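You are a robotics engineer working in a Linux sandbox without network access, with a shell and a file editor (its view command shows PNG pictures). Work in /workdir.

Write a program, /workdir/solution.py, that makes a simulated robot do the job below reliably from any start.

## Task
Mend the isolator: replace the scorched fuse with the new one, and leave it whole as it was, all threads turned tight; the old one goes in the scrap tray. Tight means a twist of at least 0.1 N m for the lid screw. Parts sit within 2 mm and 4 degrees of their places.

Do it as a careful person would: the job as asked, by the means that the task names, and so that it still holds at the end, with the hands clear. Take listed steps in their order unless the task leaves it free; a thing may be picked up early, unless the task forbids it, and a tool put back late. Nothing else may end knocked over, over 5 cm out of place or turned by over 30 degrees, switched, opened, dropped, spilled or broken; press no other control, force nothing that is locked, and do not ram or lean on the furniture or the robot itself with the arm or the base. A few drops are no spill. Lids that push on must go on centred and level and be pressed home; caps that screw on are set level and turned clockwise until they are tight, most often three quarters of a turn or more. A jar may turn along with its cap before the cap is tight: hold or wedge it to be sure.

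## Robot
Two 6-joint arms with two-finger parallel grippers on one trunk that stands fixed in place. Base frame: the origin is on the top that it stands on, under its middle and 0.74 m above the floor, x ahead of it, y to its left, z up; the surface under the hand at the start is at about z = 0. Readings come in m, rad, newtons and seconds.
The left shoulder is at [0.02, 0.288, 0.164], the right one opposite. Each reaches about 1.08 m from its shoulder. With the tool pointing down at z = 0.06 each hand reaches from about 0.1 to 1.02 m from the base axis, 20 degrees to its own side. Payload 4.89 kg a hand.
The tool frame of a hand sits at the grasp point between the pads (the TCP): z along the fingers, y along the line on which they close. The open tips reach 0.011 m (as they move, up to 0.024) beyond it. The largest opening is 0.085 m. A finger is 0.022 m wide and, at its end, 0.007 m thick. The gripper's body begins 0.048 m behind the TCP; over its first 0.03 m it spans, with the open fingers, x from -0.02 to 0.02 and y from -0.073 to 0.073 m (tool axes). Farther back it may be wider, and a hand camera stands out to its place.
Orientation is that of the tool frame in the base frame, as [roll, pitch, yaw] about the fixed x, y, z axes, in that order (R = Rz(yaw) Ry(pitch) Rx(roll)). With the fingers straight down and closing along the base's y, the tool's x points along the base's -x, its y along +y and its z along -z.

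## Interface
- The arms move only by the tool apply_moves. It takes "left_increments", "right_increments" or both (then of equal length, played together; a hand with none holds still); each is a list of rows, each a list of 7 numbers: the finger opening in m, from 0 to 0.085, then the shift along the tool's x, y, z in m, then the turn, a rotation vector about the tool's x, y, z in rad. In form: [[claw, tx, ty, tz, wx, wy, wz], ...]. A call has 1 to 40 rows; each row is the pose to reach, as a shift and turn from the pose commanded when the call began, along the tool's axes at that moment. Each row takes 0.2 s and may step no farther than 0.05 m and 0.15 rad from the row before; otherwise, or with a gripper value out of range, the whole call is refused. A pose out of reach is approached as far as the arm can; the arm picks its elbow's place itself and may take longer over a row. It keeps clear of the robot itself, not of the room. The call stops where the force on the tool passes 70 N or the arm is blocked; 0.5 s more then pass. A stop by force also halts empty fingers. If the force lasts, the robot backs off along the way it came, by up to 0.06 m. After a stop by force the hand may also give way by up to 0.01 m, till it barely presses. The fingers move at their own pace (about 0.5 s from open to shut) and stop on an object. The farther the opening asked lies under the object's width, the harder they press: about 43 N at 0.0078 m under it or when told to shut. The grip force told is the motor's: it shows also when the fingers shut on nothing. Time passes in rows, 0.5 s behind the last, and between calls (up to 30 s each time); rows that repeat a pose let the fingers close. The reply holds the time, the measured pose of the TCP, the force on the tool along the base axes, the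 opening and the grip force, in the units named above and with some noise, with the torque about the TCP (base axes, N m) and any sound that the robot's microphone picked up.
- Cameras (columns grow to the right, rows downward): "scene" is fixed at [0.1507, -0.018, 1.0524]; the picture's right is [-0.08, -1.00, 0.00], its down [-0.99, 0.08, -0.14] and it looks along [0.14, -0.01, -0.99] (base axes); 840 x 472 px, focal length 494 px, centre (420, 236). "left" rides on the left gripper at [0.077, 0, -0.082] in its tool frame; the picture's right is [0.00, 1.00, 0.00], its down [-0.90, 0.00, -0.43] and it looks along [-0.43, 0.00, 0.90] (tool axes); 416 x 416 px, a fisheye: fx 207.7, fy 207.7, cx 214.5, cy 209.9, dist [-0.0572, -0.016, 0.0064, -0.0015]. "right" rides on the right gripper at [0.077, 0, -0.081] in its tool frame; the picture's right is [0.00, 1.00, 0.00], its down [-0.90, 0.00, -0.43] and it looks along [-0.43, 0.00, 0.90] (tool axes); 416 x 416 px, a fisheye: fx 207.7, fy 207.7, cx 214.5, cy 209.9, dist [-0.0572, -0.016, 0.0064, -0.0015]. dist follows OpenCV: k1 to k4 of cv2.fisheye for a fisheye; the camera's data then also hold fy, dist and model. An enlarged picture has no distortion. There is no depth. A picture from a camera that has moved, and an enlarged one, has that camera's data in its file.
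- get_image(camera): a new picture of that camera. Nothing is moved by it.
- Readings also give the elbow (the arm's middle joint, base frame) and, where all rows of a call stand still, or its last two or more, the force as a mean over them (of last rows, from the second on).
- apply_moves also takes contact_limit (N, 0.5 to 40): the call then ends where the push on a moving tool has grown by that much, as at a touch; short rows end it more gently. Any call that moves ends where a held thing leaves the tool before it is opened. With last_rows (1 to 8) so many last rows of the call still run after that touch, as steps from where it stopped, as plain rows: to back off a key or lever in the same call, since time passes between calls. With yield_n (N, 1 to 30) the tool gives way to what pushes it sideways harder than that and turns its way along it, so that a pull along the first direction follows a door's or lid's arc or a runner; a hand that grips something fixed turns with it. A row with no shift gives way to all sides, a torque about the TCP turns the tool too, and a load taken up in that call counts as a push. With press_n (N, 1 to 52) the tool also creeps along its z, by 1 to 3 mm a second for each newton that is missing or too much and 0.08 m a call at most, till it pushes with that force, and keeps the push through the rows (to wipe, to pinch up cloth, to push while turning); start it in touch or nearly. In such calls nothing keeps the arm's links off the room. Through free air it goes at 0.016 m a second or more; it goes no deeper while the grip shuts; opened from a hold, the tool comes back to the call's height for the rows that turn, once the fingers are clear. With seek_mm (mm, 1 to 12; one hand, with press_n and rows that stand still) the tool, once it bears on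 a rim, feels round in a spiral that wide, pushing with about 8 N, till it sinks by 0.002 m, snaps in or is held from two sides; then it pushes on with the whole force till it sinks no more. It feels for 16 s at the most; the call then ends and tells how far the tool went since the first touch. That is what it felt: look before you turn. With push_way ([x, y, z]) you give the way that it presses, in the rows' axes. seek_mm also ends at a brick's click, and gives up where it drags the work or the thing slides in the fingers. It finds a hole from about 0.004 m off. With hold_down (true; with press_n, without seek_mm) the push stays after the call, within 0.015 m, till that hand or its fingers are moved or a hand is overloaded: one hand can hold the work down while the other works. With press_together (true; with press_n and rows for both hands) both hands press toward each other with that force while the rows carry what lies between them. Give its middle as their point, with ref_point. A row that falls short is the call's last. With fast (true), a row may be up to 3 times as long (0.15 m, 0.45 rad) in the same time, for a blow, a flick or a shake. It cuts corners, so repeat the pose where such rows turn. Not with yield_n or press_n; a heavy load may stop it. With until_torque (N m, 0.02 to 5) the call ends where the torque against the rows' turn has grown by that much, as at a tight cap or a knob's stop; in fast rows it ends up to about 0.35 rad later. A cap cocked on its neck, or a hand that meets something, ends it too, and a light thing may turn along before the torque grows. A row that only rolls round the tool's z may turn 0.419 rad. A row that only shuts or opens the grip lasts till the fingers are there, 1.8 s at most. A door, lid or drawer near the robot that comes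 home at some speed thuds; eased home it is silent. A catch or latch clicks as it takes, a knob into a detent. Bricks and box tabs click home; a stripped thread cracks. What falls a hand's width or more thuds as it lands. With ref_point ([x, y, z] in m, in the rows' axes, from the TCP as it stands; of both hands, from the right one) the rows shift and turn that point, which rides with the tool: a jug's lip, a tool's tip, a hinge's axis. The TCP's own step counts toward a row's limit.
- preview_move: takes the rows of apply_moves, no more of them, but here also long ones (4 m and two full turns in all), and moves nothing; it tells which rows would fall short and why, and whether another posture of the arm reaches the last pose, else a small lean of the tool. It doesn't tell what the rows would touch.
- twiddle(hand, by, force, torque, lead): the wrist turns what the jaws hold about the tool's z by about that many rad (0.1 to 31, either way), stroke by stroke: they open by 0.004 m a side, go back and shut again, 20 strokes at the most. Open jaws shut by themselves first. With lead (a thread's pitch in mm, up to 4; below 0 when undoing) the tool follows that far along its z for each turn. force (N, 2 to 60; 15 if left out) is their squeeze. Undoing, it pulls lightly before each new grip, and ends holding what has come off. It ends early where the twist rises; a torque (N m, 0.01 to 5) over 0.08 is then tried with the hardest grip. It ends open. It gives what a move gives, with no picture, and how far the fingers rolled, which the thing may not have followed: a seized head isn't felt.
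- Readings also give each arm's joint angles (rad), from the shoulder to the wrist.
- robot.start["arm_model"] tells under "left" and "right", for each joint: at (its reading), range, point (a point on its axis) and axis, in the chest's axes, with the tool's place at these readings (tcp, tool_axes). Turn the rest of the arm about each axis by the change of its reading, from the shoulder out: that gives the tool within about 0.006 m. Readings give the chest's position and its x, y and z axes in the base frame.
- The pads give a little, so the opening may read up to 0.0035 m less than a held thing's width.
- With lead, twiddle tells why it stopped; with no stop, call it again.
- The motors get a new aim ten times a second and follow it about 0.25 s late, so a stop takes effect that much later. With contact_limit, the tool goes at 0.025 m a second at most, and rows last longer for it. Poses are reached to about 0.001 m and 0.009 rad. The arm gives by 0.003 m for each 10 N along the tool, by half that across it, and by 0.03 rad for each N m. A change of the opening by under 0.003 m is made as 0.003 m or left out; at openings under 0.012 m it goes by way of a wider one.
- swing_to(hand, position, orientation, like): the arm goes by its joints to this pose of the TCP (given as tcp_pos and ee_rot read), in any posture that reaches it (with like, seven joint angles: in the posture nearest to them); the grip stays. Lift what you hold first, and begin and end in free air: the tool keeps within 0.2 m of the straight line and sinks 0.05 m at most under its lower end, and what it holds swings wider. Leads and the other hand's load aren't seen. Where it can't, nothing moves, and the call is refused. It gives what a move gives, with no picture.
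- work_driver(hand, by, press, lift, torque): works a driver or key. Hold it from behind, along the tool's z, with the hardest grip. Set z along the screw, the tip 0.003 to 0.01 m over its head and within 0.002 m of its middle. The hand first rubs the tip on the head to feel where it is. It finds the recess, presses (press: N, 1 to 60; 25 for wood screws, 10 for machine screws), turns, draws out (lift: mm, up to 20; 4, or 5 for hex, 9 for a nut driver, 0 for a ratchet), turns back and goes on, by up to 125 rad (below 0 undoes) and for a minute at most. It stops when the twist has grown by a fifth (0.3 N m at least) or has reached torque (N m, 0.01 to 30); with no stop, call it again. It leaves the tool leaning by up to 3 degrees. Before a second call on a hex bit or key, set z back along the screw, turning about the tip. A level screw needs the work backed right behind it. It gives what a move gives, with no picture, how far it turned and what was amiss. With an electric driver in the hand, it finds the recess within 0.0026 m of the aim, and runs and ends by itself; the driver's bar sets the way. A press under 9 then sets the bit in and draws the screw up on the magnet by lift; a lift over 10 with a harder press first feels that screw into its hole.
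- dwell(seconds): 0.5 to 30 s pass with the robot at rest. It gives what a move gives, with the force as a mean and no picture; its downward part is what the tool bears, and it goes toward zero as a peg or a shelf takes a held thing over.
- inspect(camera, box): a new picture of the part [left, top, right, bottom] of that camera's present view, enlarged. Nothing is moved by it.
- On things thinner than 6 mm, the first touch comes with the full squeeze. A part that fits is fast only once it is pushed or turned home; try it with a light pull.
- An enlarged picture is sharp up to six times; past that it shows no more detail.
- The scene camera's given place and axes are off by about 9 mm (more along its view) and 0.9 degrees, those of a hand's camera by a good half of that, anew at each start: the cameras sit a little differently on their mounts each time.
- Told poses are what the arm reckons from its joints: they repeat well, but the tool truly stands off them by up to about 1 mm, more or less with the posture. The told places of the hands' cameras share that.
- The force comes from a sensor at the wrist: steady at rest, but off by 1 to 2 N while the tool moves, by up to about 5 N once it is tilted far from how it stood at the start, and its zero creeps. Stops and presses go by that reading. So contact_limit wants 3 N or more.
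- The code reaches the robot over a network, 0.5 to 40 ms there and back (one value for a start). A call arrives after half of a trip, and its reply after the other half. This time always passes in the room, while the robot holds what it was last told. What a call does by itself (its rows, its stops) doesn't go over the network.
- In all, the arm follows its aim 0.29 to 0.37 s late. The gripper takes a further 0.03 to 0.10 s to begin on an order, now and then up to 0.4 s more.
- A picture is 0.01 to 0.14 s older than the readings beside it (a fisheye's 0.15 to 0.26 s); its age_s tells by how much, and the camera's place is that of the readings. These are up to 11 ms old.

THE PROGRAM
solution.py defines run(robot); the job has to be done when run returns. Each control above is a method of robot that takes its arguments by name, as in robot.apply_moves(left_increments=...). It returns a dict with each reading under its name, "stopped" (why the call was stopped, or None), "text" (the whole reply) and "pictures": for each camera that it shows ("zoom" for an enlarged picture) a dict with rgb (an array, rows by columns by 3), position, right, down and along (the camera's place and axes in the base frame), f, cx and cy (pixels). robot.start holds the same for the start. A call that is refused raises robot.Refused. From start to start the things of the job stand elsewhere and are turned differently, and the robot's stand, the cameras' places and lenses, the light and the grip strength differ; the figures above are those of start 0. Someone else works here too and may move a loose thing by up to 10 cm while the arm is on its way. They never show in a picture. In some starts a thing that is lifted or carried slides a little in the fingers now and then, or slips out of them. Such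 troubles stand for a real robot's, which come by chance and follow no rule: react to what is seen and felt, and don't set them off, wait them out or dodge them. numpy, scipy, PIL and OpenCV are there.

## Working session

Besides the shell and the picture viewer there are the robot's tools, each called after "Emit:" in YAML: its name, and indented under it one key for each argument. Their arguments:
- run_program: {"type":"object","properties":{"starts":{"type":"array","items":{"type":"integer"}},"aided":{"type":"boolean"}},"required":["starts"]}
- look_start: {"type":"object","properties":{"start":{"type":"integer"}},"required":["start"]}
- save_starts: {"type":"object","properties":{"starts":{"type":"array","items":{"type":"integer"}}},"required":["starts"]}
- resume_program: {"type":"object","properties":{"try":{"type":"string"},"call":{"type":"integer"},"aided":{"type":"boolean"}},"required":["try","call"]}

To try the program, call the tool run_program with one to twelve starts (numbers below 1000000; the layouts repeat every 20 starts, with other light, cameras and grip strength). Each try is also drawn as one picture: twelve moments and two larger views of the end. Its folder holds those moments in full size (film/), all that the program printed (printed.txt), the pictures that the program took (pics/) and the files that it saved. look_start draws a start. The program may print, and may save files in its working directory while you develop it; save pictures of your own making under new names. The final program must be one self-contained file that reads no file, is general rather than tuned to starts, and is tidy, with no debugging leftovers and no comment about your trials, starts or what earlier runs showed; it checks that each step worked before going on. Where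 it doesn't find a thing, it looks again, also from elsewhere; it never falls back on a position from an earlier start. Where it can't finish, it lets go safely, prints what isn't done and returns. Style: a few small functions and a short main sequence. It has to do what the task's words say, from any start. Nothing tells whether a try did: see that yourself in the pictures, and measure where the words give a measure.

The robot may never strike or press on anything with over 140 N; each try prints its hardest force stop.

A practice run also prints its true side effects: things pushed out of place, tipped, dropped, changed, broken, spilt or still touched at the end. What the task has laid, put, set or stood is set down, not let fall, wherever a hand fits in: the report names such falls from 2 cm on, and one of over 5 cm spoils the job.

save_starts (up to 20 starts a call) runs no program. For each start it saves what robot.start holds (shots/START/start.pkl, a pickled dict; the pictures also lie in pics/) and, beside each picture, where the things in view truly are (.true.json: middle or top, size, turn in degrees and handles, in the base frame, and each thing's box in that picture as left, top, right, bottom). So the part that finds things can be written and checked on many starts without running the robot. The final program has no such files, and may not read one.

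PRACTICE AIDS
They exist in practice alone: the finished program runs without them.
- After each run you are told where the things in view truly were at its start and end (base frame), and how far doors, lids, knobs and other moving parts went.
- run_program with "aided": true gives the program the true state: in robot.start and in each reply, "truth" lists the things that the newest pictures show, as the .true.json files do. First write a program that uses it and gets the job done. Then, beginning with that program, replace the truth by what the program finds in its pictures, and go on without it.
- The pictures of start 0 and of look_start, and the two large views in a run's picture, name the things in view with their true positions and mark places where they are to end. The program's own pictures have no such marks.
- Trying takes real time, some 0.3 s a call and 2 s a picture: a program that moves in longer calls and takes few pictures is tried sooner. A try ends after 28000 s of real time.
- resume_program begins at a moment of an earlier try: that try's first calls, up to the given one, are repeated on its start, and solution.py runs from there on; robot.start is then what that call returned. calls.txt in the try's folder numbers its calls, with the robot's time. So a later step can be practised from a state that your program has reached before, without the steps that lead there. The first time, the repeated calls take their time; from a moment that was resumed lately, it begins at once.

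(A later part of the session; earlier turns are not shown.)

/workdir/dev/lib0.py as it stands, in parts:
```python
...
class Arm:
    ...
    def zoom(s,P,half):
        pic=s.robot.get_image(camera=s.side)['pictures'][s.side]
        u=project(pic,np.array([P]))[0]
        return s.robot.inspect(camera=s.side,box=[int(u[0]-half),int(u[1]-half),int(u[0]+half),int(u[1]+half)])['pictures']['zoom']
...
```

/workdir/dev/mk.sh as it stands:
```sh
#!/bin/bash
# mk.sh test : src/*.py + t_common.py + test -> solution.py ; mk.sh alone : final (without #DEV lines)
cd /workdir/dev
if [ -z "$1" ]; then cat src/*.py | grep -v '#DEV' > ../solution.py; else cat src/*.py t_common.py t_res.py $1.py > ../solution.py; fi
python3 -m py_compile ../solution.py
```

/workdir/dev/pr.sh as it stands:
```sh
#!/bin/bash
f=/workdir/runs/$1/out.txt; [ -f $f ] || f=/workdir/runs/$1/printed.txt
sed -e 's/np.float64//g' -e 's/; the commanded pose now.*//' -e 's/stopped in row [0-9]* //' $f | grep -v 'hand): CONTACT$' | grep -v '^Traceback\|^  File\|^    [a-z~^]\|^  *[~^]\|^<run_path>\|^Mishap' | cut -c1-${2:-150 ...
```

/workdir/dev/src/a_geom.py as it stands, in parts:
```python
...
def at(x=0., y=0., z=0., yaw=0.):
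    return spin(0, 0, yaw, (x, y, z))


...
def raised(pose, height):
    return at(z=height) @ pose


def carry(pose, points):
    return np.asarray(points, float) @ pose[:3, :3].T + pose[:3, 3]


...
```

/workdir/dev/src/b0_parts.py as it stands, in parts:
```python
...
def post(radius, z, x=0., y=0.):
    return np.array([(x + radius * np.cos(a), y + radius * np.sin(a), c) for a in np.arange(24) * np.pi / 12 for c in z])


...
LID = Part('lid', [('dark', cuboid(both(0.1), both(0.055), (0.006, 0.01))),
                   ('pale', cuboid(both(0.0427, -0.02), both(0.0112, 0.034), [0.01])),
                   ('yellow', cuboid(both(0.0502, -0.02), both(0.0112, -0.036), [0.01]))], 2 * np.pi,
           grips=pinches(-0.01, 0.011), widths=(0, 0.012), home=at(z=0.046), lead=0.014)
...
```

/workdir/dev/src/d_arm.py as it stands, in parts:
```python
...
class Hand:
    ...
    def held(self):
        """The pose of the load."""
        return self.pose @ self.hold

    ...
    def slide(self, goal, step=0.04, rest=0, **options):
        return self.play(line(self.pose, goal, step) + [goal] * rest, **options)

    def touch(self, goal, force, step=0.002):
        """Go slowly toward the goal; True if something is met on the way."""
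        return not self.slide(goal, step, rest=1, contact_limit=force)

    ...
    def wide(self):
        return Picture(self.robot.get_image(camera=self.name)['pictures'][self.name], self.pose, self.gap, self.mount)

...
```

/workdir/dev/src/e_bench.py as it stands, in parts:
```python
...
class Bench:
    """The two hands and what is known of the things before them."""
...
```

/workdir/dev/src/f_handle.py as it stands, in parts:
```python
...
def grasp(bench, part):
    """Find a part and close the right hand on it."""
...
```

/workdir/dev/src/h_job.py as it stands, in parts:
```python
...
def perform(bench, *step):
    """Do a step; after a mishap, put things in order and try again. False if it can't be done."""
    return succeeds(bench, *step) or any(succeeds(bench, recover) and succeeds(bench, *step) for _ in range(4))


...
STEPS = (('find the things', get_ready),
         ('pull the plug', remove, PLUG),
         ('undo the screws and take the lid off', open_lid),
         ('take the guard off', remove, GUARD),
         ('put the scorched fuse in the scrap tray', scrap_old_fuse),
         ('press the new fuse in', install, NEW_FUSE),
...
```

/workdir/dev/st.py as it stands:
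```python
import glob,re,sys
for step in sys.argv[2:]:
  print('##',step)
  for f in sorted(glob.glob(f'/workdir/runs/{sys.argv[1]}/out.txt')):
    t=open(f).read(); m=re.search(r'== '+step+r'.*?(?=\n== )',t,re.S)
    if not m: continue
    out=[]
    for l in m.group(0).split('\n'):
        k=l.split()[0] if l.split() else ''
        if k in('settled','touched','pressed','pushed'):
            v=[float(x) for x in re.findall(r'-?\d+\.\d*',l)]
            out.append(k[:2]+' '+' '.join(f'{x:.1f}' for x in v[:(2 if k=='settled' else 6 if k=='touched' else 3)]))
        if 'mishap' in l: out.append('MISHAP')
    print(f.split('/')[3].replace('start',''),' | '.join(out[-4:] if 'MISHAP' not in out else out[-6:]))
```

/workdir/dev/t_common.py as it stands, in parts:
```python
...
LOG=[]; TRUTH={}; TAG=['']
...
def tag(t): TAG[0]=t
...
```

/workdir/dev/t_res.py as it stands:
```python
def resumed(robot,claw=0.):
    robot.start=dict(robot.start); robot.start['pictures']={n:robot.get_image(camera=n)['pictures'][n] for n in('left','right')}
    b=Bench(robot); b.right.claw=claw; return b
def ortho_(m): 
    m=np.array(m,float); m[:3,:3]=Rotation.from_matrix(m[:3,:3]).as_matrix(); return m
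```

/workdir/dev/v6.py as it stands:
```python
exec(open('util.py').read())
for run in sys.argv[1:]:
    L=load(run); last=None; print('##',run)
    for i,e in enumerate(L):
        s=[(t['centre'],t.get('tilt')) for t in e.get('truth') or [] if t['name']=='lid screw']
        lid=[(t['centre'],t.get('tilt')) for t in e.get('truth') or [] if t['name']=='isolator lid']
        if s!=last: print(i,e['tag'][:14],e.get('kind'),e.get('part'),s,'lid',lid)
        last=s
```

View /tmp/a.png

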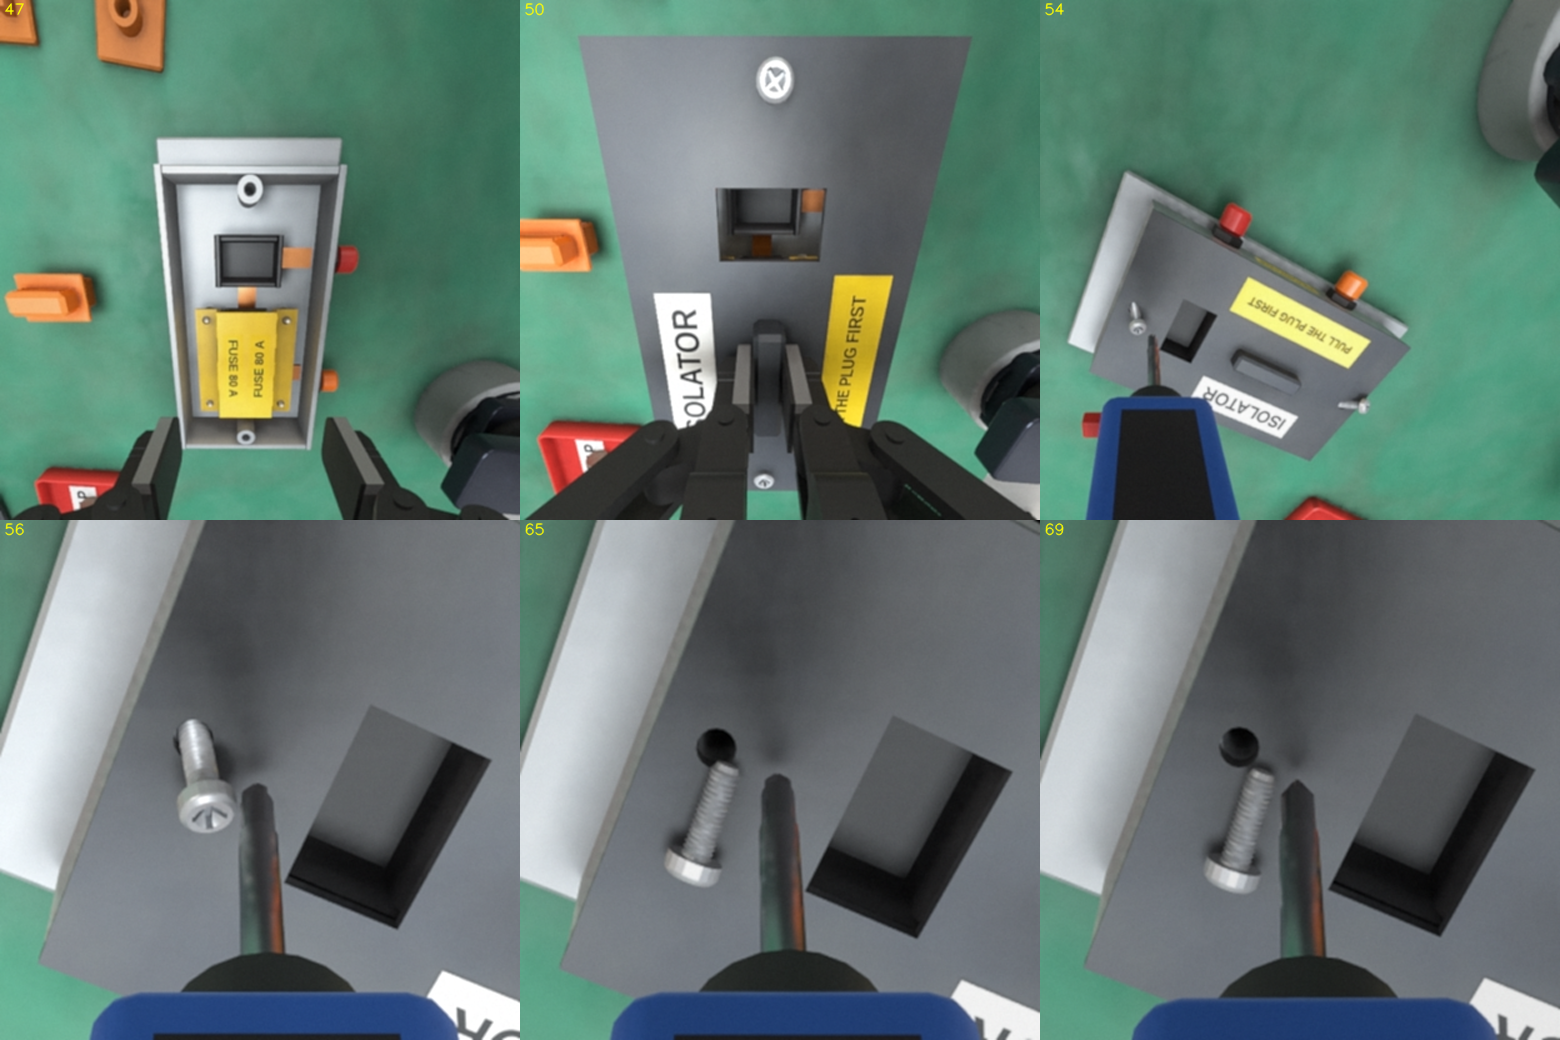

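```bash
cd /workdir/dev; grep -h "passed its limit" ../runs/*/out.txt | sed 's/.*\] //' | cut -c1-140 | sort | uniq -c; grep -l "passed its limit" ../runs/*/out.txt; cat ../runs/041_start0/printed.txt; ./pr.sh 041_start13 | grep -B5 -A5 HIT; ls ../runs/*/log.pkl | wc -l; ./pr.sh 041_start4 | tail -60 | head -50; python3 v6.py 041_start4 040_start5| cut -c1-200
```

```text
      1 0.0
      1 0.0059
      2 heard: snap | stopped in row 10 (right hand): the force on the tool passed its limit at 70 N (the readings are from after the stop)
      1 heard: snap | stopped in row 4 (right hand): the force on the tool passed its limit at 70 N (the readings are from after the stop)
      1 stopped in row 12 (left hand): the force on the tool passed its limit at 70 N (the readings are from after the stop)
      1 stopped in row 13 (left hand): the force on the tool passed its limit at 70 N (the readings are from after the stop)
      2 stopped in row 8 (left hand): the force on the tool passed its limit at 70 N (the readings are from after the stop)
      1 stopped in row 8 (left hand): the force on the tool passed its limit at 80 N (the readings are from after the stop)
      1 stopped in row 9 (left hand): the force on the tool passed its limit at 88 N (the readings are from after the stop)
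../runs/037_start1/out.txt
../runs/037_start17/out.txt
../runs/037_start18/out.txt
../runs/037_start3/out.txt
../runs/037_start6/out.txt
../runs/038_start17/out.txt
../runs/041_start0/out.txt
../runs/041_start13/out.txt
['== end 448 733'] ['choose -0.027 [0.2141 0.1105 0.0255]', 'mishap 163 283 there is no room for the arm', 'HIT 179 put the scorched fuse in the scrap tray', 'choose 0.01 [ 0.2249 -0.0564  0.145 ]', 'choose 0.01 [ 0.2244 -0.0561  0.145 ]'] == end 448 733
   touched [ 0.7649  0.5232 -0.0015] [ 0.2 -0.1  1. ]
== put the scorched fuse in the scrap tray 172 283
   sight isolator [-0.3378  0.0669] [-0.06  0.86  0.89]
grasp        [180 t297] r p[ 0.1898 -0.0509  0.0433] F[-2.5  0.3  1.2] M[0.   0.07 0.04] gap 0.0213
   bias scorched fuse [ 3.2349 -0.4991 -2.9589] 0.1
!! HIT 187 put the scorched fuse in the scrap tray
   [187 t310] (left hand): the force on the tool passed its limit at 70 N (the readings are from after the stop)
hold touch   [187 t310] l p[0.2008 0.0248 0.0775] F[ 0.  -0.3  0.2] M[0.08 0.05 0.01] gap 0.0
    [ 0.6642 -0.2631  2.6919]
   [189 t315] heard: pop
   sight scrap tray [3.1487 6.2331] [0.48 0.78 0.48]
91
   sight lid [1.1144 1.1821] [0.35 0.71 0.1 ]
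   spot lid (array([ 0.4851, -0.4545, -0.    ]), (-95.50000000000007)) 0.774016871022132
   sight lid [0.5953 3.71  ] [-0.97  0.69  0.42]
   spot lid (array([ 0.4861, -0.4545, -0.    ]), (-95.50000000000007)) 0.7681025870841175
   sight lid [2.2034 4.8518] [0.96 0.67 0.34]
   spot lid (array([ 0.4881, -0.4535, -0.    ]), (-95.50000000000007)) 0.7686438504388217
!! mishap 326 552 the lid is not to be made out
   sight isolator [-0.0737 -0.188 ] [-0.03  0.84  0.87]
   sight lid [10.2005 11.0589] [6.71 0.64 0.13]
   spot lid (array([ 0.498, -0.438,  0.   ]), (-88.00000000000003)) 0.8364615204065994
   sight lid [-0.7549  4.8469] [-1.79  0.68  0.41]
   spot lid (array([ 0.498, -0.436,  0.   ]), (-88.00000000000003)) 0.7657321647604171
   sight lid [0.5728 1.6065] [-1.23  0.72  0.11]
   spot lid (array([ 0.499, -0.435,  0.   ]), (-90.00000000000001)) 0.7520341590270467
   sight lid [0.3864 1.3198] [1.37 0.74 0.12]
   spot lid (array([ 0.501, -0.433,  0.   ]), (-88.00000000000001)) 0.7926550029702527
   sight lid [-0.7933  4.4712] [0.02 0.69 0.32]
   spot lid (array([ 0.501, -0.432,  0.   ]), (-86.00000000000001)) 0.7486221373965631
!! mishap 346 575 the lid is not to be made out
!! choose 0.01 [ 0.1781 -0.158   0.145 ]
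   sight isolator [-0.092  -0.0014] [0.05 0.84 0.85]
   sight lid [0.8909 2.6541] [-1.04  0.75  0.19]
   spot lid (array([ 0.5033, -0.4281,  0.    ]), (-84.50000000000001)) 0.7842355135981477
   sight lid [-1.5894 -1.5884] [-2.59  0.77  0.15]
   spot lid (array([ 0.503, -0.43 ,  0.   ]), (-86.00000000000001)) 0.7634502874503335
   sight lid [-1.3925  4.0581] [-1.1   0.7   0.41]
   spot lid (array([ 0.5033, -0.4281,  0.    ]), (-86.50000000000001)) 0.7702494187629167
   sight lid [-1.8161 -1.4886] [-0.71  0.73  0.12]
   spot lid (array([ 0.503, -0.43 ,  0.   ]), (-86.00000000000001)) 0.7502471867482662
   sight lid [-1.2425  3.733 ] [-1.11  0.67  0.35]
   spot lid (array([ 0.503, -0.428,  0.   ]), (-86.00000000000001)) 0.7581645568634335
!! mishap 366 596 the lid is not to be made out
!! choose 0.01 [ 0.178 -0.158  0.145]
   sight isolator [0.1376 0.0282] [-0.06  0.84  0.84]
   sight lid [-1.4408  1.9206] [-1.13  0.69  0.35]
   spot lid (array([ 0.503, -0.43 ,  0.   ]), (-86.00000000000001)) 0.7672700383775493
   sight lid [-1.3869  1.2552] [-1.16  0.73  0.11]
   spot lid (array([ 0.503, -0.428,  0.   ]), (-86.00000000000001)) 0.7575804084950911
   sight lid [-1.3675 -0.7696] [-1.11  0.72  0.12]
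   spot lid (array([ 0.503, -0.43 ,  0.   ]), (-86.00000000000001)) 0.7667992391882019
   sight lid [-1.3724  0.7204] [-1.09  0.75  0.11]
   spot lid (array([ 0.503, -0.428,  0.   ]), (-86.00000000000001)) 0.7513149024999385
   sight lid [-1.7111  2.0797] [-1.17  0.66  0.39]
   spot lid (array([ 0.503, -0.428,  0.   ]), (-86.00000000000001)) 0.7698408645291708
!! mishap 386 618 the lid is not to be made out
!! choose 0.01 [ 0.1782 -0.158   0.145 ]
   sight isolator [0.1094 0.0274] [0.04 0.86 0.87]
   sight lid [-1.6539  1.9273] [-1.16  0.68  0.33]
   spot lid (array([ 0.503, -0.428,  0.   ]), (-86.00000000000001)) 0.7686946206702219
   sight lid [-1.5238  1.9716] [-1.15  0.67  0.36]
## 041_start4
0 find the thing None None [([0.195, -0.081, 0.049], 0)] lid [([0.176, -0.167, 0.059], 0)]
1 find the thing None None [([0.157, -0.253, 0.049], 0)] lid [([0.176, -0.167, 0.059], 0)]
2 find the thing None None [([0.195, -0.081, 0.049], 0), ([0.157, -0.253, 0.049], 0)] lid [([0.176, -0.167, 0.059], 0)]
11 pull the plug gauge plug [([0.157, -0.253, 0.049], 0)] lid [([0.176, -0.167, 0.059], 0)]
16 undo the screw sight lid [([0.195, -0.081, 0.049], 0), ([0.157, -0.253, 0.049], 0)] lid [([0.176, -0.167, 0.059], 0)]
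17 undo the screw gauge screwdriver [([0.157, -0.253, 0.049], 0)] lid [([0.176, -0.167, 0.059], 0)]
19 undo the screw sight lid [([0.195, -0.081, 0.049], 0), ([0.157, -0.253, 0.049], 0)] lid [([0.176, -0.167, 0.059], 0)]
20 undo the screw sight lid [([0.195, -0.081, 0.049], 0), ([0.156, -0.253, 0.053], 0)] lid [([0.176, -0.167, 0.059], 0)]
21 undo the screw gauge screwdriver [([0.156, -0.253, 0.053], 0)] lid [([0.176, -0.167, 0.059], 0)]
22 undo the screw tip None [([0.195, -0.081, 0.049], 0), ([0.156, -0.253, 0.053], 0)] lid [([0.176, -0.167, 0.059], 0)]
24 undo the screw sight tool block [([0.156, -0.253, 0.053], 0)] lid [([0.176, -0.167, 0.059], 0)]
28 undo the screw sight lid [([0.195, -0.081, 0.053], 0), ([0.156, -0.253, 0.053], 0)] lid [([0.176, -0.167, 0.059], 0)]
30 undo the screw gauge lid [([0.489, -0.384, 0.062], 0), ([0.449, -0.555, 0.064], 0)] lid [([0.47, -0.47, 0.073], 0)]
31 take the guard sight isolator [([0.449, -0.556, 0.011], 0)] lid [([0.47, -0.471, 0.013], 0)]
45 put the guard  None None [] lid [([0.47, -0.471, 0.013], 0)]
50 put the lid ba sight lid [([0.489, -0.385, 0.011], 0), ([0.449, -0.556, 0.011], 0)] lid [([0.47, -0.471, 0.013], 0)]
52 put the lid ba gauge lid [([0.195, -0.081, 0.114], 1), ([0.156, -0.252, 0.112], 1)] lid [([0.176, -0.167, 0.123], 1)]
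53 put the lid ba gauge lid [([0.196, -0.081, 0.113], 0), ([0.149, -0.251, 0.112], 1)] lid [([0.176, -0.167, 0.123], 0)]
54 put the lid ba gauge lid [([0.489, -0.384, 0.064], 1), ([0.444, -0.555, 0.065], 1)] lid [([0.47, -0.471, 0.074], 1)]
55 put the lid ba sight isolator [] lid [([0.477, -0.461, 0.017], 3)]
56 put the lid ba sight lid [([0.494, -0.367, 0.01], 34), ([0.465, -0.542, 0.011], 3)] lid [([0.482, -0.455, 0.017], 3)]
58 put the lid ba sight lid [([0.495, -0.366, 0.01], 34), ([0.467, -0.541, 0.011], 3)] lid [([0.484, -0.454, 0.017], 3)]
60 put the lid ba sight lid [([0.495, -0.364, 0.01], 34), ([0.469, -0.54, 0.011], 3)] lid [([0.485, -0.452, 0.017], 3)]
62 put the lid ba sight lid [([0.495, -0.362, 0.01], 34), ([0.471, -0.538, 0.011], 3)] lid [([0.486, -0.451, 0.017], 3)]
64 put the lid ba sight lid [([0.496, -0.361, 0.01], 35), ([0.473, -0.537, 0.011], 3)] lid [([0.487, -0.449, 0.017], 3)]
66 put the lid ba sight isolator [([0.497, -0.353, 0.01], 35), ([0.483, -0.53, 0.011], 3)] lid [([0.493, -0.441, 0.017], 3)]
67 put the lid ba sight lid [([0.497, -0.346, 0.01], 36), ([0.491, -0.524, 0.011], 3)] lid [([0.497, -0.435, 0.017], 3)]
68 put the lid ba None None [([0.497, -0.346, 0.01], 36), ([0.491, -0.523, 0.011], 3)] lid [([0.497, -0.435, 0.017], 3)]
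69 put the lid ba sight lid [([0.497, -0.344, 0.01], 36), ([0.493, -0.522, 0.011], 3)] lid [([0.498, -0.433, 0.017], 3)]
70 put the lid ba None None [([0.497, -0.344, 0.01], 36), ([0.494, -0.522, 0.011], 3)] lid [([0.498, -0.433, 0.017], 3)]
71 put the lid ba sight lid [([0.497, -0.343, 0.01], 36), ([0.495, -0.52, 0.011], 3)] lid [([0.499, -0.431, 0.017], 3)]
73 put the lid ba sight lid [([0.497, -0.341, 0.01], 36), ([0.497, -0.519, 0.011], 3)] lid [([0.5, -0.43, 0.017], 3)]
74 put the lid ba None None [([0.497, -0.341, 0.01], 36), ([0.497, -0.518, 0.011], 3)] lid [([0.5, -0.43, 0.017], 3)]
75 put the lid ba sight lid [([0.497, -0.339, 0.01], 36), ([0.499, -0.517, 0.011], 3)] lid [([0.501, -0.428, 0.017], 3)]
77 put the lid ba sight isolator [([0.497, -0.337, 0.01], 37), ([0.501, -0.515, 0.011], 3)] lid [([0.502, -0.426, 0.017], 3)]
## 040_start5
0 find the thing None None [([0.309, -0.019, 0.049], 0), ([0.407, -0.165, 0.049], 0)] lid [([0.358, -0.092, 0.059], 0)]
20 undo the screw sight lid [([0.309, -0.019, 0.049], 0), ([0.407, -0.165, 0.053], 0)] lid [([0.358, -0.092, 0.059], 0)]
24 undo the screw sight tool block [([0.308, -0.019, 0.053], 0), ([0.407, -0.165, 0.053], 0)] lid [([0.358, -0.092, 0.059], 0)]
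30 undo the screw fallen lid [([0.309, -0.019, 0.053], 0), ([0.407, -0.165, 0.053], 0)] lid [([0.358, -0.092, 0.059], 0)]
40 undo the screw sight lid [([0.308, -0.018, 0.053], 0), ([0.409, -0.163, 0.053], 0)] lid [([0.359, -0.09, 0.059], 0)]
44 undo the screw sight tool block [([0.307, -0.02, 0.053], 0), ([0.409, -0.164, 0.053], 0)] lid [([0.358, -0.091, 0.059], 0)]
50 undo the screw gauge lid [([0.487, -0.339, 0.06], 1), ([0.652, -0.402, 0.062], 1)] lid [([0.57, -0.37, 0.071], 1)]
51 take the guard sight isolator [([0.487, -0.339, 0.011], 0), ([0.653, -0.402, 0.011], 0)] lid [([0.57, -0.37, 0.013], 0)]
72 put the lid ba gauge lid [([0.487, -0.339, 0.011], 0), ([0.653, -0.401, 0.011], 0)] lid [([0.571, -0.369, 0.013], 0)]
73 put the lid ba gauge lid [([0.306, -0.022, 0.114], 1), ([0.41, -0.165, 0.113], 1)] lid [([0.358, -0.093, 0.124], 1)]
74 tighten the li sight screwdriver [([0.306, -0.02, 0.053], 0), ([0.412, -0.163, 0.059], 34)] lid [([0.359, -0.092, 0.063], 2)]
79 tighten the li tip None [([0.306, -0.02, 0.053], 0), ([0.412, -0.163, 0.059], 36)] lid [([0.359, -0.092, 0.063], 2)]
81 tighten the li sight lid [([0.306, -0.02, 0.053], 0), ([0.415, -0.159, 0.053], 3)] lid [([0.359, -0.089, 0.062], 3)]
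85 tighten the li gauge screwdriver [([0.306, -0.02, 0.053], 0), ([0.415, -0.159, 0.053], 4)] lid [([0.359, -0.089, 0.062], 4)]
90 tighten the li sight lid [([0.306, -0.02, 0.053], 0), ([0.414, -0.157, 0.053], 3)] lid [([0.359, -0.089, 0.062], 3)]
94 tighten the li sight tool block [([0.306, -0.02, 0.053], 0), ([0.414, -0.157, 0.052], 4)] lid [([0.359, -0.089, 0.062], 4)]
103 tighten the li tip None [([0.306, -0.02, 0.053], 0), ([0.414, -0.157, 0.053], 4)] lid [([0.359, -0.089, 0.062], 4)]
105 tighten the li sight lid [([0.306, -0.02, 0.053], 0), ([0.413, -0.156, 0.052], 4)] lid [([0.36, -0.088, 0.062], 4)]
109 tighten the li gauge screwdriver [([0.306, -0.02, 0.053], 0), ([0.415, -0.159, 0.053], 4)] lid [([0.36, -0.088, 0.062], 4)]
112 tighten the li tip None [([0.306, -0.02, 0.053], 0), ([0.415, -0.159, 0.053], 3)] lid [([0.36, -0.088, 0.062], 3)]
114 tighten the li sight lid [([0.306, -0.02, 0.053], 0), ([0.414, -0.157, 0.052], 4)] lid [([0.36, -0.088, 0.062], 4)]
118 tighten the li sight tool block [([0.306, -0.02, 0.053], 0), ([0.414, -0.158, 0.052], 4)] lid [([0.36, -0.088, 0.062], 4)]
129 tighten the li sight lid [([0.306, -0.02, 0.053], 0), ([0.413, -0.156, 0.052], 4)] lid [([0.36, -0.088, 0.062], 4)]
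133 tighten the li gauge screwdriver [([0.306, -0.02, 0.053], 0), ([0.414, -0.156, 0.053], 4)] lid [([0.36, -0.088, 0.062], 4)]
138 tighten the li sight lid [([0.306, -0.02, 0.053], 0), ([0.414, -0.158, 0.052], 4)] lid [([0.36, -0.088, 0.062], 4)]
153 tighten the li sight lid [([0.306, -0.02, 0.053], 0), ([0.414, -0.156, 0.053], 4)] lid [([0.36, -0.088, 0.063], 4)]
157 tighten the li gauge screwdriver [([0.306, -0.02, 0.053], 0), ([0.413, -0.156, 0.052], 4)] lid [([0.36, -0.088, 0.063], 4)]
162 tighten the li sight lid [([0.306, -0.02, 0.053], 0), ([0.414, -0.158, 0.052], 4)] lid [([0.36, -0.088, 0.063], 4)]
166 tighten the li sight tool block [([0.306, -0.02, 0.053], 0), ([0.414, -0.157, 0.052], 4)] lid [([0.36, -0.088, 0.063], 4)]
181 tighten the li gauge screwdriver [([0.306, -0.02, 0.053], 0), ([0.414, -0.158, 0.052], 4)] lid [([0.36, -0.088, 0.063], 4)]
190 tighten the li sight tool block [([0.306, -0.02, 0.053], 0), ([0.414, -0.157, 0.052], 4)] lid [([0.36, -0.088, 0.063], 4)]
```

```bash
cd /workdir/dev; ./pr.sh 041_start4 | awk '/== put the lid/{p=1} p' | head -24; python3 st.py '04*' 'put the lid' | cut -c1-170;  python3 st.py '03[67]*' 'put the lid' | cut -c1-170
```

```text
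== put the lid back 266 462
!! choose 0.01 [ 0.178  -0.1579  0.145 ]
   sight isolator [0.1255 0.1178] [0.07 0.87 0.89]
   sight lid [ 0.6853 -0.6563] [-0.26  0.79  0.63]
grasp        [277 t480] r p[ 0.4723 -0.4615  0.035 ] F[-0.3  0.9  1.2] M[-0.29  0.12 -0.01] gap 0.012
   bias lid [ 0.2093  0.4208 -0.2787] 0.83
   gauge lid [0.86 0.85 0.82 0.83 0.8  0.6 ] [-0.  0.  0.]
   settled [ 0.3634 -0.8759 17.9044]
   touched [-1.0957  0.6378  6.2772] [-1.7  0.8 -1. ]
   gauge lid [0.58 0.45 0.42 0.44 0.41 0.21] [ 0.  0. -0.]
   settled [ 0.0384  0.0462 17.7857]
   touched [ 0.0204 -0.0496 14.8857] [ 0.1  0.1 -1.4]
   gauge lid [0.73 0.76 0.72 0.74 0.67 0.5 ] [ 0.1  0.4 -0. ]
   settled [ 0.0193 -0.4147 14.0145]
   touched [-0.1421  0.15    6.1329] [-0.5 -0.1 -1.4]
   sight isolator [0.1003 0.0009] [0.02 0.84 0.84]
   sight lid [11.779  11.3366] [4.77 0.75 0.13]
   spot lid (array([ 0.4831, -0.4575, -0.    ]), (-97.50000000000007)) 0.8116124702580301
   sight lid [0.2462 3.448 ] [-0.24  0.68  0.38]
   spot lid (array([ 0.4831, -0.4565, -0.    ]), (-97.50000000000007)) 0.7490807963240385
   sight lid [1.1144 1.1821] [0.35 0.71 0.1 ]
   spot lid (array([ 0.4851, -0.4545, -0.    ]), (-95.50000000000007)) 0.774016871022132
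   sight lid [0.5953 3.71  ] [-0.97  0.69  0.42]
   spot lid (array([ 0.4861, -0.4545, -0.    ]), (-95.50000000000007)) 0.7681025870841175
## put the lid
040_1 se 0.1 -0.0 | to 0.2 0.1 5.5 0.6 0.2 -1.4 | pr -0.2 -0.1 2.5 | pu -0.5 0.0 2.0
040_12 se -0.7 -0.5 | to -0.1 0.2 0.3 0.2 0.3 -1.1 | pr 0.2 0.6 -0.1
040_14 se 0.6 0.2 | to 0.5 0.2 0.3 -0.8 0.2 -0.7 | pr 0.6 0.6 -0.2
040_15 se -0.2 0.3 | to -0.3 0.5 2.7 0.4 -0.2 -1.2 | pr 0.7 0.9 0.1
040_16 se 0.1 -0.0 | to 0.1 0.4 4.2 0.1 0.1 -1.0 | pr 1.0 0.8 0.1
040_17 MISHAP | MISHAP
040_19 se -0.2 0.2 | to -0.3 -0.7 4.1 -0.2 -0.1 -1.4 | pr 0.4 0.4 0.3
040_5 se -0.5 0.6 | to 1.6 0.1 6.9 3.0 1.3 -0.6 | pr 1.6 0.5 4.4 | pu 1.3 1.1 3.5 | MISHAP
040_7 se -0.5 0.0 | to -0.7 -0.1 4.8 2.9 -1.1 -5.8 | pr 0.9 0.6 0.8
040_8 se -0.1 -0.3 | to 0.2 0.2 2.9 -0.5 0.6 -0.1 | pr 0.5 0.6 0.4
040_9 se -0.6 0.2 | to -0.6 -0.1 0.5 0.3 -0.2 -0.9 | pr -0.3 0.4 0.1
041_0 se -0.1 -0.0 | to 0.1 0.3 1.7 -0.8 -0.2 -1.4 | pr 0.1 0.4 0.3
041_10 se 0.2 -0.8 | to -0.1 -0.0 4.2 0.4 -0.1 0.8 | MISHAP | se -0.1 -0.0 | to 0.1 -0.1 -0.4 0.2 -0.8 -1.0 | pr 0.1 0.6 -2.3
041_11 se 0.4 -0.4 | to 0.2 0.1 3.1 -0.8 0.6 -0.3 | pr 0.2 0.8 1.8 | pu 0.0 0.7 0.3
041_13 se 0.0 0.1 | to -0.1 -0.1 2.3 -0.3 0.0 -1.1 | pr -0.0 0.1 -0.1
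041_18 se 0.2 0.1 | to -0.0 0.6 0.1 -0.5 0.1 0.3 | pr -0.1 1.0 0.1
041_2 se -0.0 -0.1 | to -0.9 -0.6 5.1 -0.5 0.0 -1.0 | pr 0.7 0.6 1.2
041_3 se -0.1 0.0 | to 0.4 0.3 3.5 0.2 0.1 -1.2 | pr 0.4 0.3 0.1
041_4 to -0.1 0.1 6.1 -0.5 -0.1 -1.4 | MISHAP | MISHAP | MISHAP | MISHAP | MISHAP
041_5 se -0.1 0.8 | to 0.1 0.2 1.2 0.2 -0.1 -1.3 | pr 0.6 0.3 0.2
## put the lid
037_1 se 0.5 0.1 | to 0.6 0.4 2.7 -0.1 -0.2 -1.0 | pr 0.4 0.5 0.0
037_11 se 0.1 0.3 | to -0.1 -0.6 0.2 1.3 0.3 -0.4 | pr 0.1 -0.3 0.2
037_17 MISHAP | MISHAP | MISHAP | MISHAP | MISHAP
037_18 se 0.7 0.3 | to -0.4 0.2 0.9 0.0 0.3 -1.0 | pr 0.1 0.9 0.1
037_19 se 0.3 -0.3 | to 0.3 -0.2 1.3 0.1 -0.4 -1.1 | pr 0.3 -0.1 0.2
037_2 se 0.3 -0.2 | to -0.0 0.2 0.2 0.9 0.4 0.6 | pr 0.3 0.6 0.1
037_3 se -0.7 0.1 | to 0.7 0.4 1.3 -0.1 -0.1 -1.5 | pr 0.9 0.7 -0.5
037_6 se 0.1 0.3 | to -0.2 0.5 1.4 0.0 0.5 -1.2 | pr 0.4 0.4 0.1
```

```bash
cd /workdir/dev; for r in 037_start1 037_start17 037_start18 037_start3 037_start6 038_start17; do echo "# $r"; ./pr.sh $r 130 | grep -A1 -e "passed its" -e "^==" | grep -B2 -A1 "passed its" | grep -v '^--'; done; echo; grep -h -B1 "hold touch" ../runs/04*/out.txt | grep -v '^--' | sed 's/; the comm.*//' | cut -c1-130 | paste - - | sed 's/stopped in row//; s/(left hand)://' | awk '{$1=$1};1' | cut -c1-150 | head -50
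```

```text
# 037_start1
!! choose 0.01 [ 0.2127 -0.1157  0.145 ]
   [244 t411] heard: snap | (right hand): the force on the tool passed its limit at 70 N (the readings are from after the stop)
   pushed [ 1.3198  1.3023 -2.3994] [-0.1  0.2  1.2]
# 037_start17
   sight isolator [-0.1338 -0.3521] [-0.03  0.77  0.88]
   [182 t304] (left hand): the force on the tool passed its limit at 80 N (the readings are from after the stop)
hold touch   [182 t304] l p[0.2049 0.0248 0.0754] F[1.7 0.4 3.5] M[ 0.12  0.1  -0.07] gap 0.01
# 037_start18
!! choose 0.01 [ 0.2677 -0.0626  0.145 ]
   [229 t360] heard: snap | (right hand): the force on the tool passed its limit at 70 N (the readings are from after the stop)
   pushed [-0.3308  0.1679 -0.9372] [-0.3  0.2 -1.1]
# 037_start3
   sight isolator [ 0.326  -0.2197] [-0.05  0.8   0.89]
   [198 t317] (left hand): the force on the tool passed its limit at 70 N (the readings are from after the stop)
hold touch   [198 t317] l p[0.2958 0.0396 0.0752] F[-0.2  2.2  1.3] M[-0.21 -0.07  0.  ] gap 0.0099
# 037_start6
   sight isolator [-0.2309  0.0423] [-0.    0.84  0.87]
   [237 t388] heard: snap | (right hand): the force on the tool passed its limit at 70 N (the readings are from after the stop)
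   pushed [ 0.2266  1.9073 -3.6002] [-2.5 -0.2  6.1]
# 038_start17
   [3 t304] (left hand): the force on the tool passed its limit at 88 N (the readings are from after the stop)
0.004 ['stops so far: 1, the hardest at 88 N'] (left hand): the force on the tool passed its limit at 88 N (the readings are from 
!! HIT 5 
   [5 t307] (left hand): the force on the tool passed its limit at 70 N (the readings are from after the stop)
0.004 ['stops so far: 2, the hardest at 88 N'] (left hand): the force on the tool passed its limit at 70 N (the readings are from 
0.004 ['stops so far: 2, the hardest at 88 N'] (left hand): the force on the tool changed by as much as was asked

[39 t75] 12 CONTACT hold touch [39 t75] l p[ 0.241 -0.099 0.0976] F[-0.8 -0.4 -0.4] M[-0.03 0.02 0.07] gap 0.0
[36 t71] 11 CONTACT hold touch [36 t71] l p[ 0.4465 -0.0032 0.098 ] F[ 0.9 -0.6 -0.3] M[-0.03 0.18 -0.04] gap 0.0
[184 t316] 13 CONTACT hold touch [184 t316] l p[0.4697 0.0585 0.0753] F[ 0.8 -0.3 -0.7] M[-0.02 0.15 -0.05] gap 0.0
[39 t74] 11 CONTACT hold touch [39 t74] l p[ 0.3173 -0.0482 0.0977] F[ 0.7 -1.2 0.1] M[ 0.07 0.1 -0.02] gap 0.0
[210 t376] 13 CONTACT hold touch [210 t376] l p[0.3153 0.0165 0.0753] F[-0.5 -2.2 -0.9] M[ 0.16 -0.05 0.08] gap 0.0
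[39 t70] 11 CONTACT hold touch [39 t70] l p[ 0.3731 -0.0573 0.0975] F[ 0.9 0.9 -0.6] M[-0.28 0.09 -0.06] gap 0.0
[188 t299] 13 CONTACT hold touch [188 t299] l p[0.3929 0.0043 0.0756] F[ 0.3 0.7 -0.5] M[-0.25 0.03 -0.03] gap 0.0
[39 t72] 11 CONTACT hold touch [39 t72] l p[ 0.2866 -0.0745 0.0979] F[ 1.1 -1.3 -0.5] M[ 0.14 0.1 -0.1 ] gap 0.0
[39 t74] 12 CONTACT hold touch [39 t74] l p[ 0.1921 -0.0403 0.0976] F[ 1.2 -0.5 2.1] M[ 0.18 0.1 -0.09] gap 0.0
[39 t74] 11 CONTACT hold touch [39 t74] l p[ 0.2725 -0.0624 0.0981] F[1.2 0.2 1.4] M[ 0.02 0.16 -0.05] gap 0.0
[186 t319] 12 CONTACT hold touch [186 t319] l p[ 0.2952 -0.0006 0.0759] F[0.7 0.2 1.3] M[ 0.18 0.08 -0.04] gap 0.0
[41 t77] 11 CONTACT hold touch [41 t77] l p[ 0.1862 -0.1261 0.098 ] F[ 0.5 -0.4 1.7] M[ 0.12 0.08 -0.05] gap 0.0
[38 t70] 11 CONTACT hold touch [38 t70] l p[ 0.3354 -0.0577 0.0976] F[0. 0.6 2.1] M[-0.01 0.08 0.01] gap 0.0
[286 t466] 12 CONTACT hold touch [286 t466] l p[ 0.2967 -0.006 0.0766] F[ 0.2 -0.4 0.4] M[0.06 0.06 0.04] gap 0.0
[38 t71] 11 CONTACT hold touch [38 t71] l p[ 0.2778 -0.1091 0.0978] F[ 0.6 0. -0.7] M[-0.13 -0.01 -0.02] gap 0.0
[200 t326] 13 CONTACT hold touch [200 t326] l p[ 0.4134 -0.1608 0.0752] F[ 1.4 -0.4 0.4] M[ 0.05 0.04 -0.03] gap 0.0
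[309 t521] 11 CONTACT hold touch [309 t521] l p[ 0.4104 -0.1552 0.0776] F[ 1.1 -0.2 1.6] M[ 0.07 0. -0.05] gap 0.0
[39 t77] 11 CONTACT hold touch [39 t77] l p[ 0.202 -0.1573 0.0977] F[-0.1 0.8 1.4] M[-0.09 0.02 0.07] gap 0.0
[187 t328] 13 CONTACT hold touch [187 t328] l p[ 0.2601 -0.1256 0.0749] F[0. 1.3 1. ] M[-0.05 -0.1 0.08] gap 0.0
[39 t73] 12 CONTACT hold touch [39 t73] l p[ 0.3185 -0.0814 0.0975] F[-0.3 -0.8 -0.6] M[-0.05 -0.05 -0.04] gap 0.0
[38 t73] 11 CONTACT hold touch [38 t73] l p[ 0.2218 -0.0243 0.0979] F[0.9 0.5 0.6] M[-0.08 0.07 -0.07] gap 0.0
[179 t311] 13 the force on the tool passed its limit at 70 N (the readings are from after the stop) hold touch [179 t311] l p[0.2205 0.0414 0.0778] F[
[38 t72] 12 CONTACT hold touch [38 t72] l p[ 0.224 -0.0512 0.0982] F[-0.4 -0.3 1.7] M[0.06 0.07 0.05] gap 0.0
[38 t70] 10 CONTACT hold touch [38 t70] l p[ 0.2287 -0.0643 0.098 ] F[0.3 1. 4.7] M[ 0.19 0.09 -0.02] gap 0.0
[291 t489] 10 CONTACT hold touch [291 t489] l p[ 0.1962 -0.0077 0.0776] F[0.8 0.5 4.6] M[ 0.26 0.14 -0.05] gap 0.0
[39 t74] 11 CONTACT hold touch [39 t74] l p[ 0.1926 -0.0392 0.0979] F[ 0.7 -0.2 1.4] M[ 0.12 0.08 -0.01] gap 0.0
[187 t310] 12 the force on the tool passed its limit at 70 N (the readings are from after the stop) hold touch [187 t310] l p[0.2008 0.0248 0.0775] F[
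[39 t72] 11 CONTACT hold touch [39 t72] l p[ 0.268 -0.0299 0.098 ] F[ 0.1 -0.8 0.2] M[ 0.07 0.04 -0.01] gap 0.0
[36 t69] 12 CONTACT hold touch [36 t69] l p[ 0.2222 -0.0808 0.0976] F[-0.2 1.5 0.7] M[-0.19 -0.09 0.06] gap 0.0
[216 t387] 13 CONTACT hold touch [216 t387] l p[ 0.2187 -0.0156 0.075 ] F[-0.6 0.9 -0.1] M[-0.16 -0.11 0.06] gap 0.0
[38 t72] 12 CONTACT hold touch [38 t72] l p[ 0.307 -0.0246 0.0972] F[-0.9 1.2 1. ] M[-0.18 -0.1 0.04] gap 0.0
[182 t311] 13 CONTACT hold touch [182 t311] l p[0.2954 0.0389 0.0755] F[-1. 1.9 0. ] M[-0.22 -0.12 0.05] gap 0.0
[38 t75] 11 CONTACT hold touch [38 t75] l p[ 0.1862 -0.1261 0.098 ] F[ 0.4 -0.7 0. ] M[ 0.02 0.05 -0.04] gap 0.0
[188 t328] 12 CONTACT hold touch [188 t328] l p[ 0.2004 -0.0627 0.0759] F[0.1 0.7 0.3] M[-0.05 0.02 -0.02] gap 0.0
[38 t71] 12 CONTACT hold touch [38 t71] l p[ 0.3348 -0.0579 0.0976] F[0.7 0.4 1.6] M[-0.02 0.11 -0.03] gap 0.0
[39 t75] 11 CONTACT hold touch [39 t75] l p[ 0.169 -0.1052 0.0977] F[ 1. -0.4 1.8] M[ 0.05 0.06 -0.07] gap 0.0
```

```bash
cd /workdir/dev; cp -r src src_041; cat > t10.py <<'E'

def heads(hand,home,what):
    for end in (1,-1):
        hand.zoom(carry(hand.held,post(0.012,(0.01,0.022),end*0.088)))
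        LOG[-1].update(kind='head',end=end,what=what,held=hand.held,home=home,bias=hand.bias,hold=hand.hold)
    T=sorted([t for t in SPY.last if t['name']=='lid screw'],key=lambda t:-carry(inv(home),t['centre'])[0])
    return T
def errs(hand,home): return np.r_[[carry(inv(home)@hand.held,(e*0.088,0,-0.008)) - (e*0.088,0,-0.008) for e in(1,-1)]].ravel().round(4)*1e3
def main(robot):
    bench=Bench(robot); hand=bench.right; rng=np.random.default_rng()
    for name,*step in STEPS[:2]+(('undo',work_screws,False),):
        tag(name); assert perform(bench,*step)
    print('== exp',SPY.n); tag('exp')
    grasp(bench,LID); home=hand.held; print('home',SPY.n,repr(home),repr(hand.hold),repr(hand.mount)); heads(hand,home,'home')
    assert not hand.touch(raised(hand.pose,0.02),7)
    go=lambda off,z,**k: hand.slide(raised(home@off,z)@inv(hand.hold),rest=1,**k)
    for k,mag in enumerate([0,0.5,0.5,1,1,1,1.5,1.5,1.5,2,2,1,2.5,0,2.5,0]):
        a=rng.integers(4)*np.pi/2; off=at(mag*1e-3*np.cos(a),mag*1e-3*np.sin(a)); print('trial',k,off[:2,3]*1e3)
        for z in (0.022,0.019,0.016):
            go(off,z); print('    step',errs(hand,home))
        heads(hand,home,(k,16))
        go(off,0.0105,step=0.002); print('    down',errs(hand,home),hand.force)
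        heads(hand,home,(k,10)); hand.wide()
        T=sorted([t for t in SPY.last if t['name']=='lid screw'],key=lambda t:-carry(inv(home),t['centre'])[0])
        ride=[round(1e3*(t['centre'][2]-0.003-hand.held[2,3]),1) for t in T]; LOG[-1].update(kind='ride',ride=ride)
        print('    ride',ride,[t.get('tilt') for t in T])
        if max(ride)<1.7 and k in (1,3,4,6,7,9):
            go(off,0.008); hit=hand.touch(raised(home@off,0.0052)@inv(hand.hold),3,0.001); print('    lip',hit,errs(hand,home),hand.force)
        if hand.touch(raised(home@off,0.022)@inv(hand.hold),7,0.003): print('!! caught'); break
    print('== end',SPY.n)
E
./mk.sh t10
```

```text
(no output)
```

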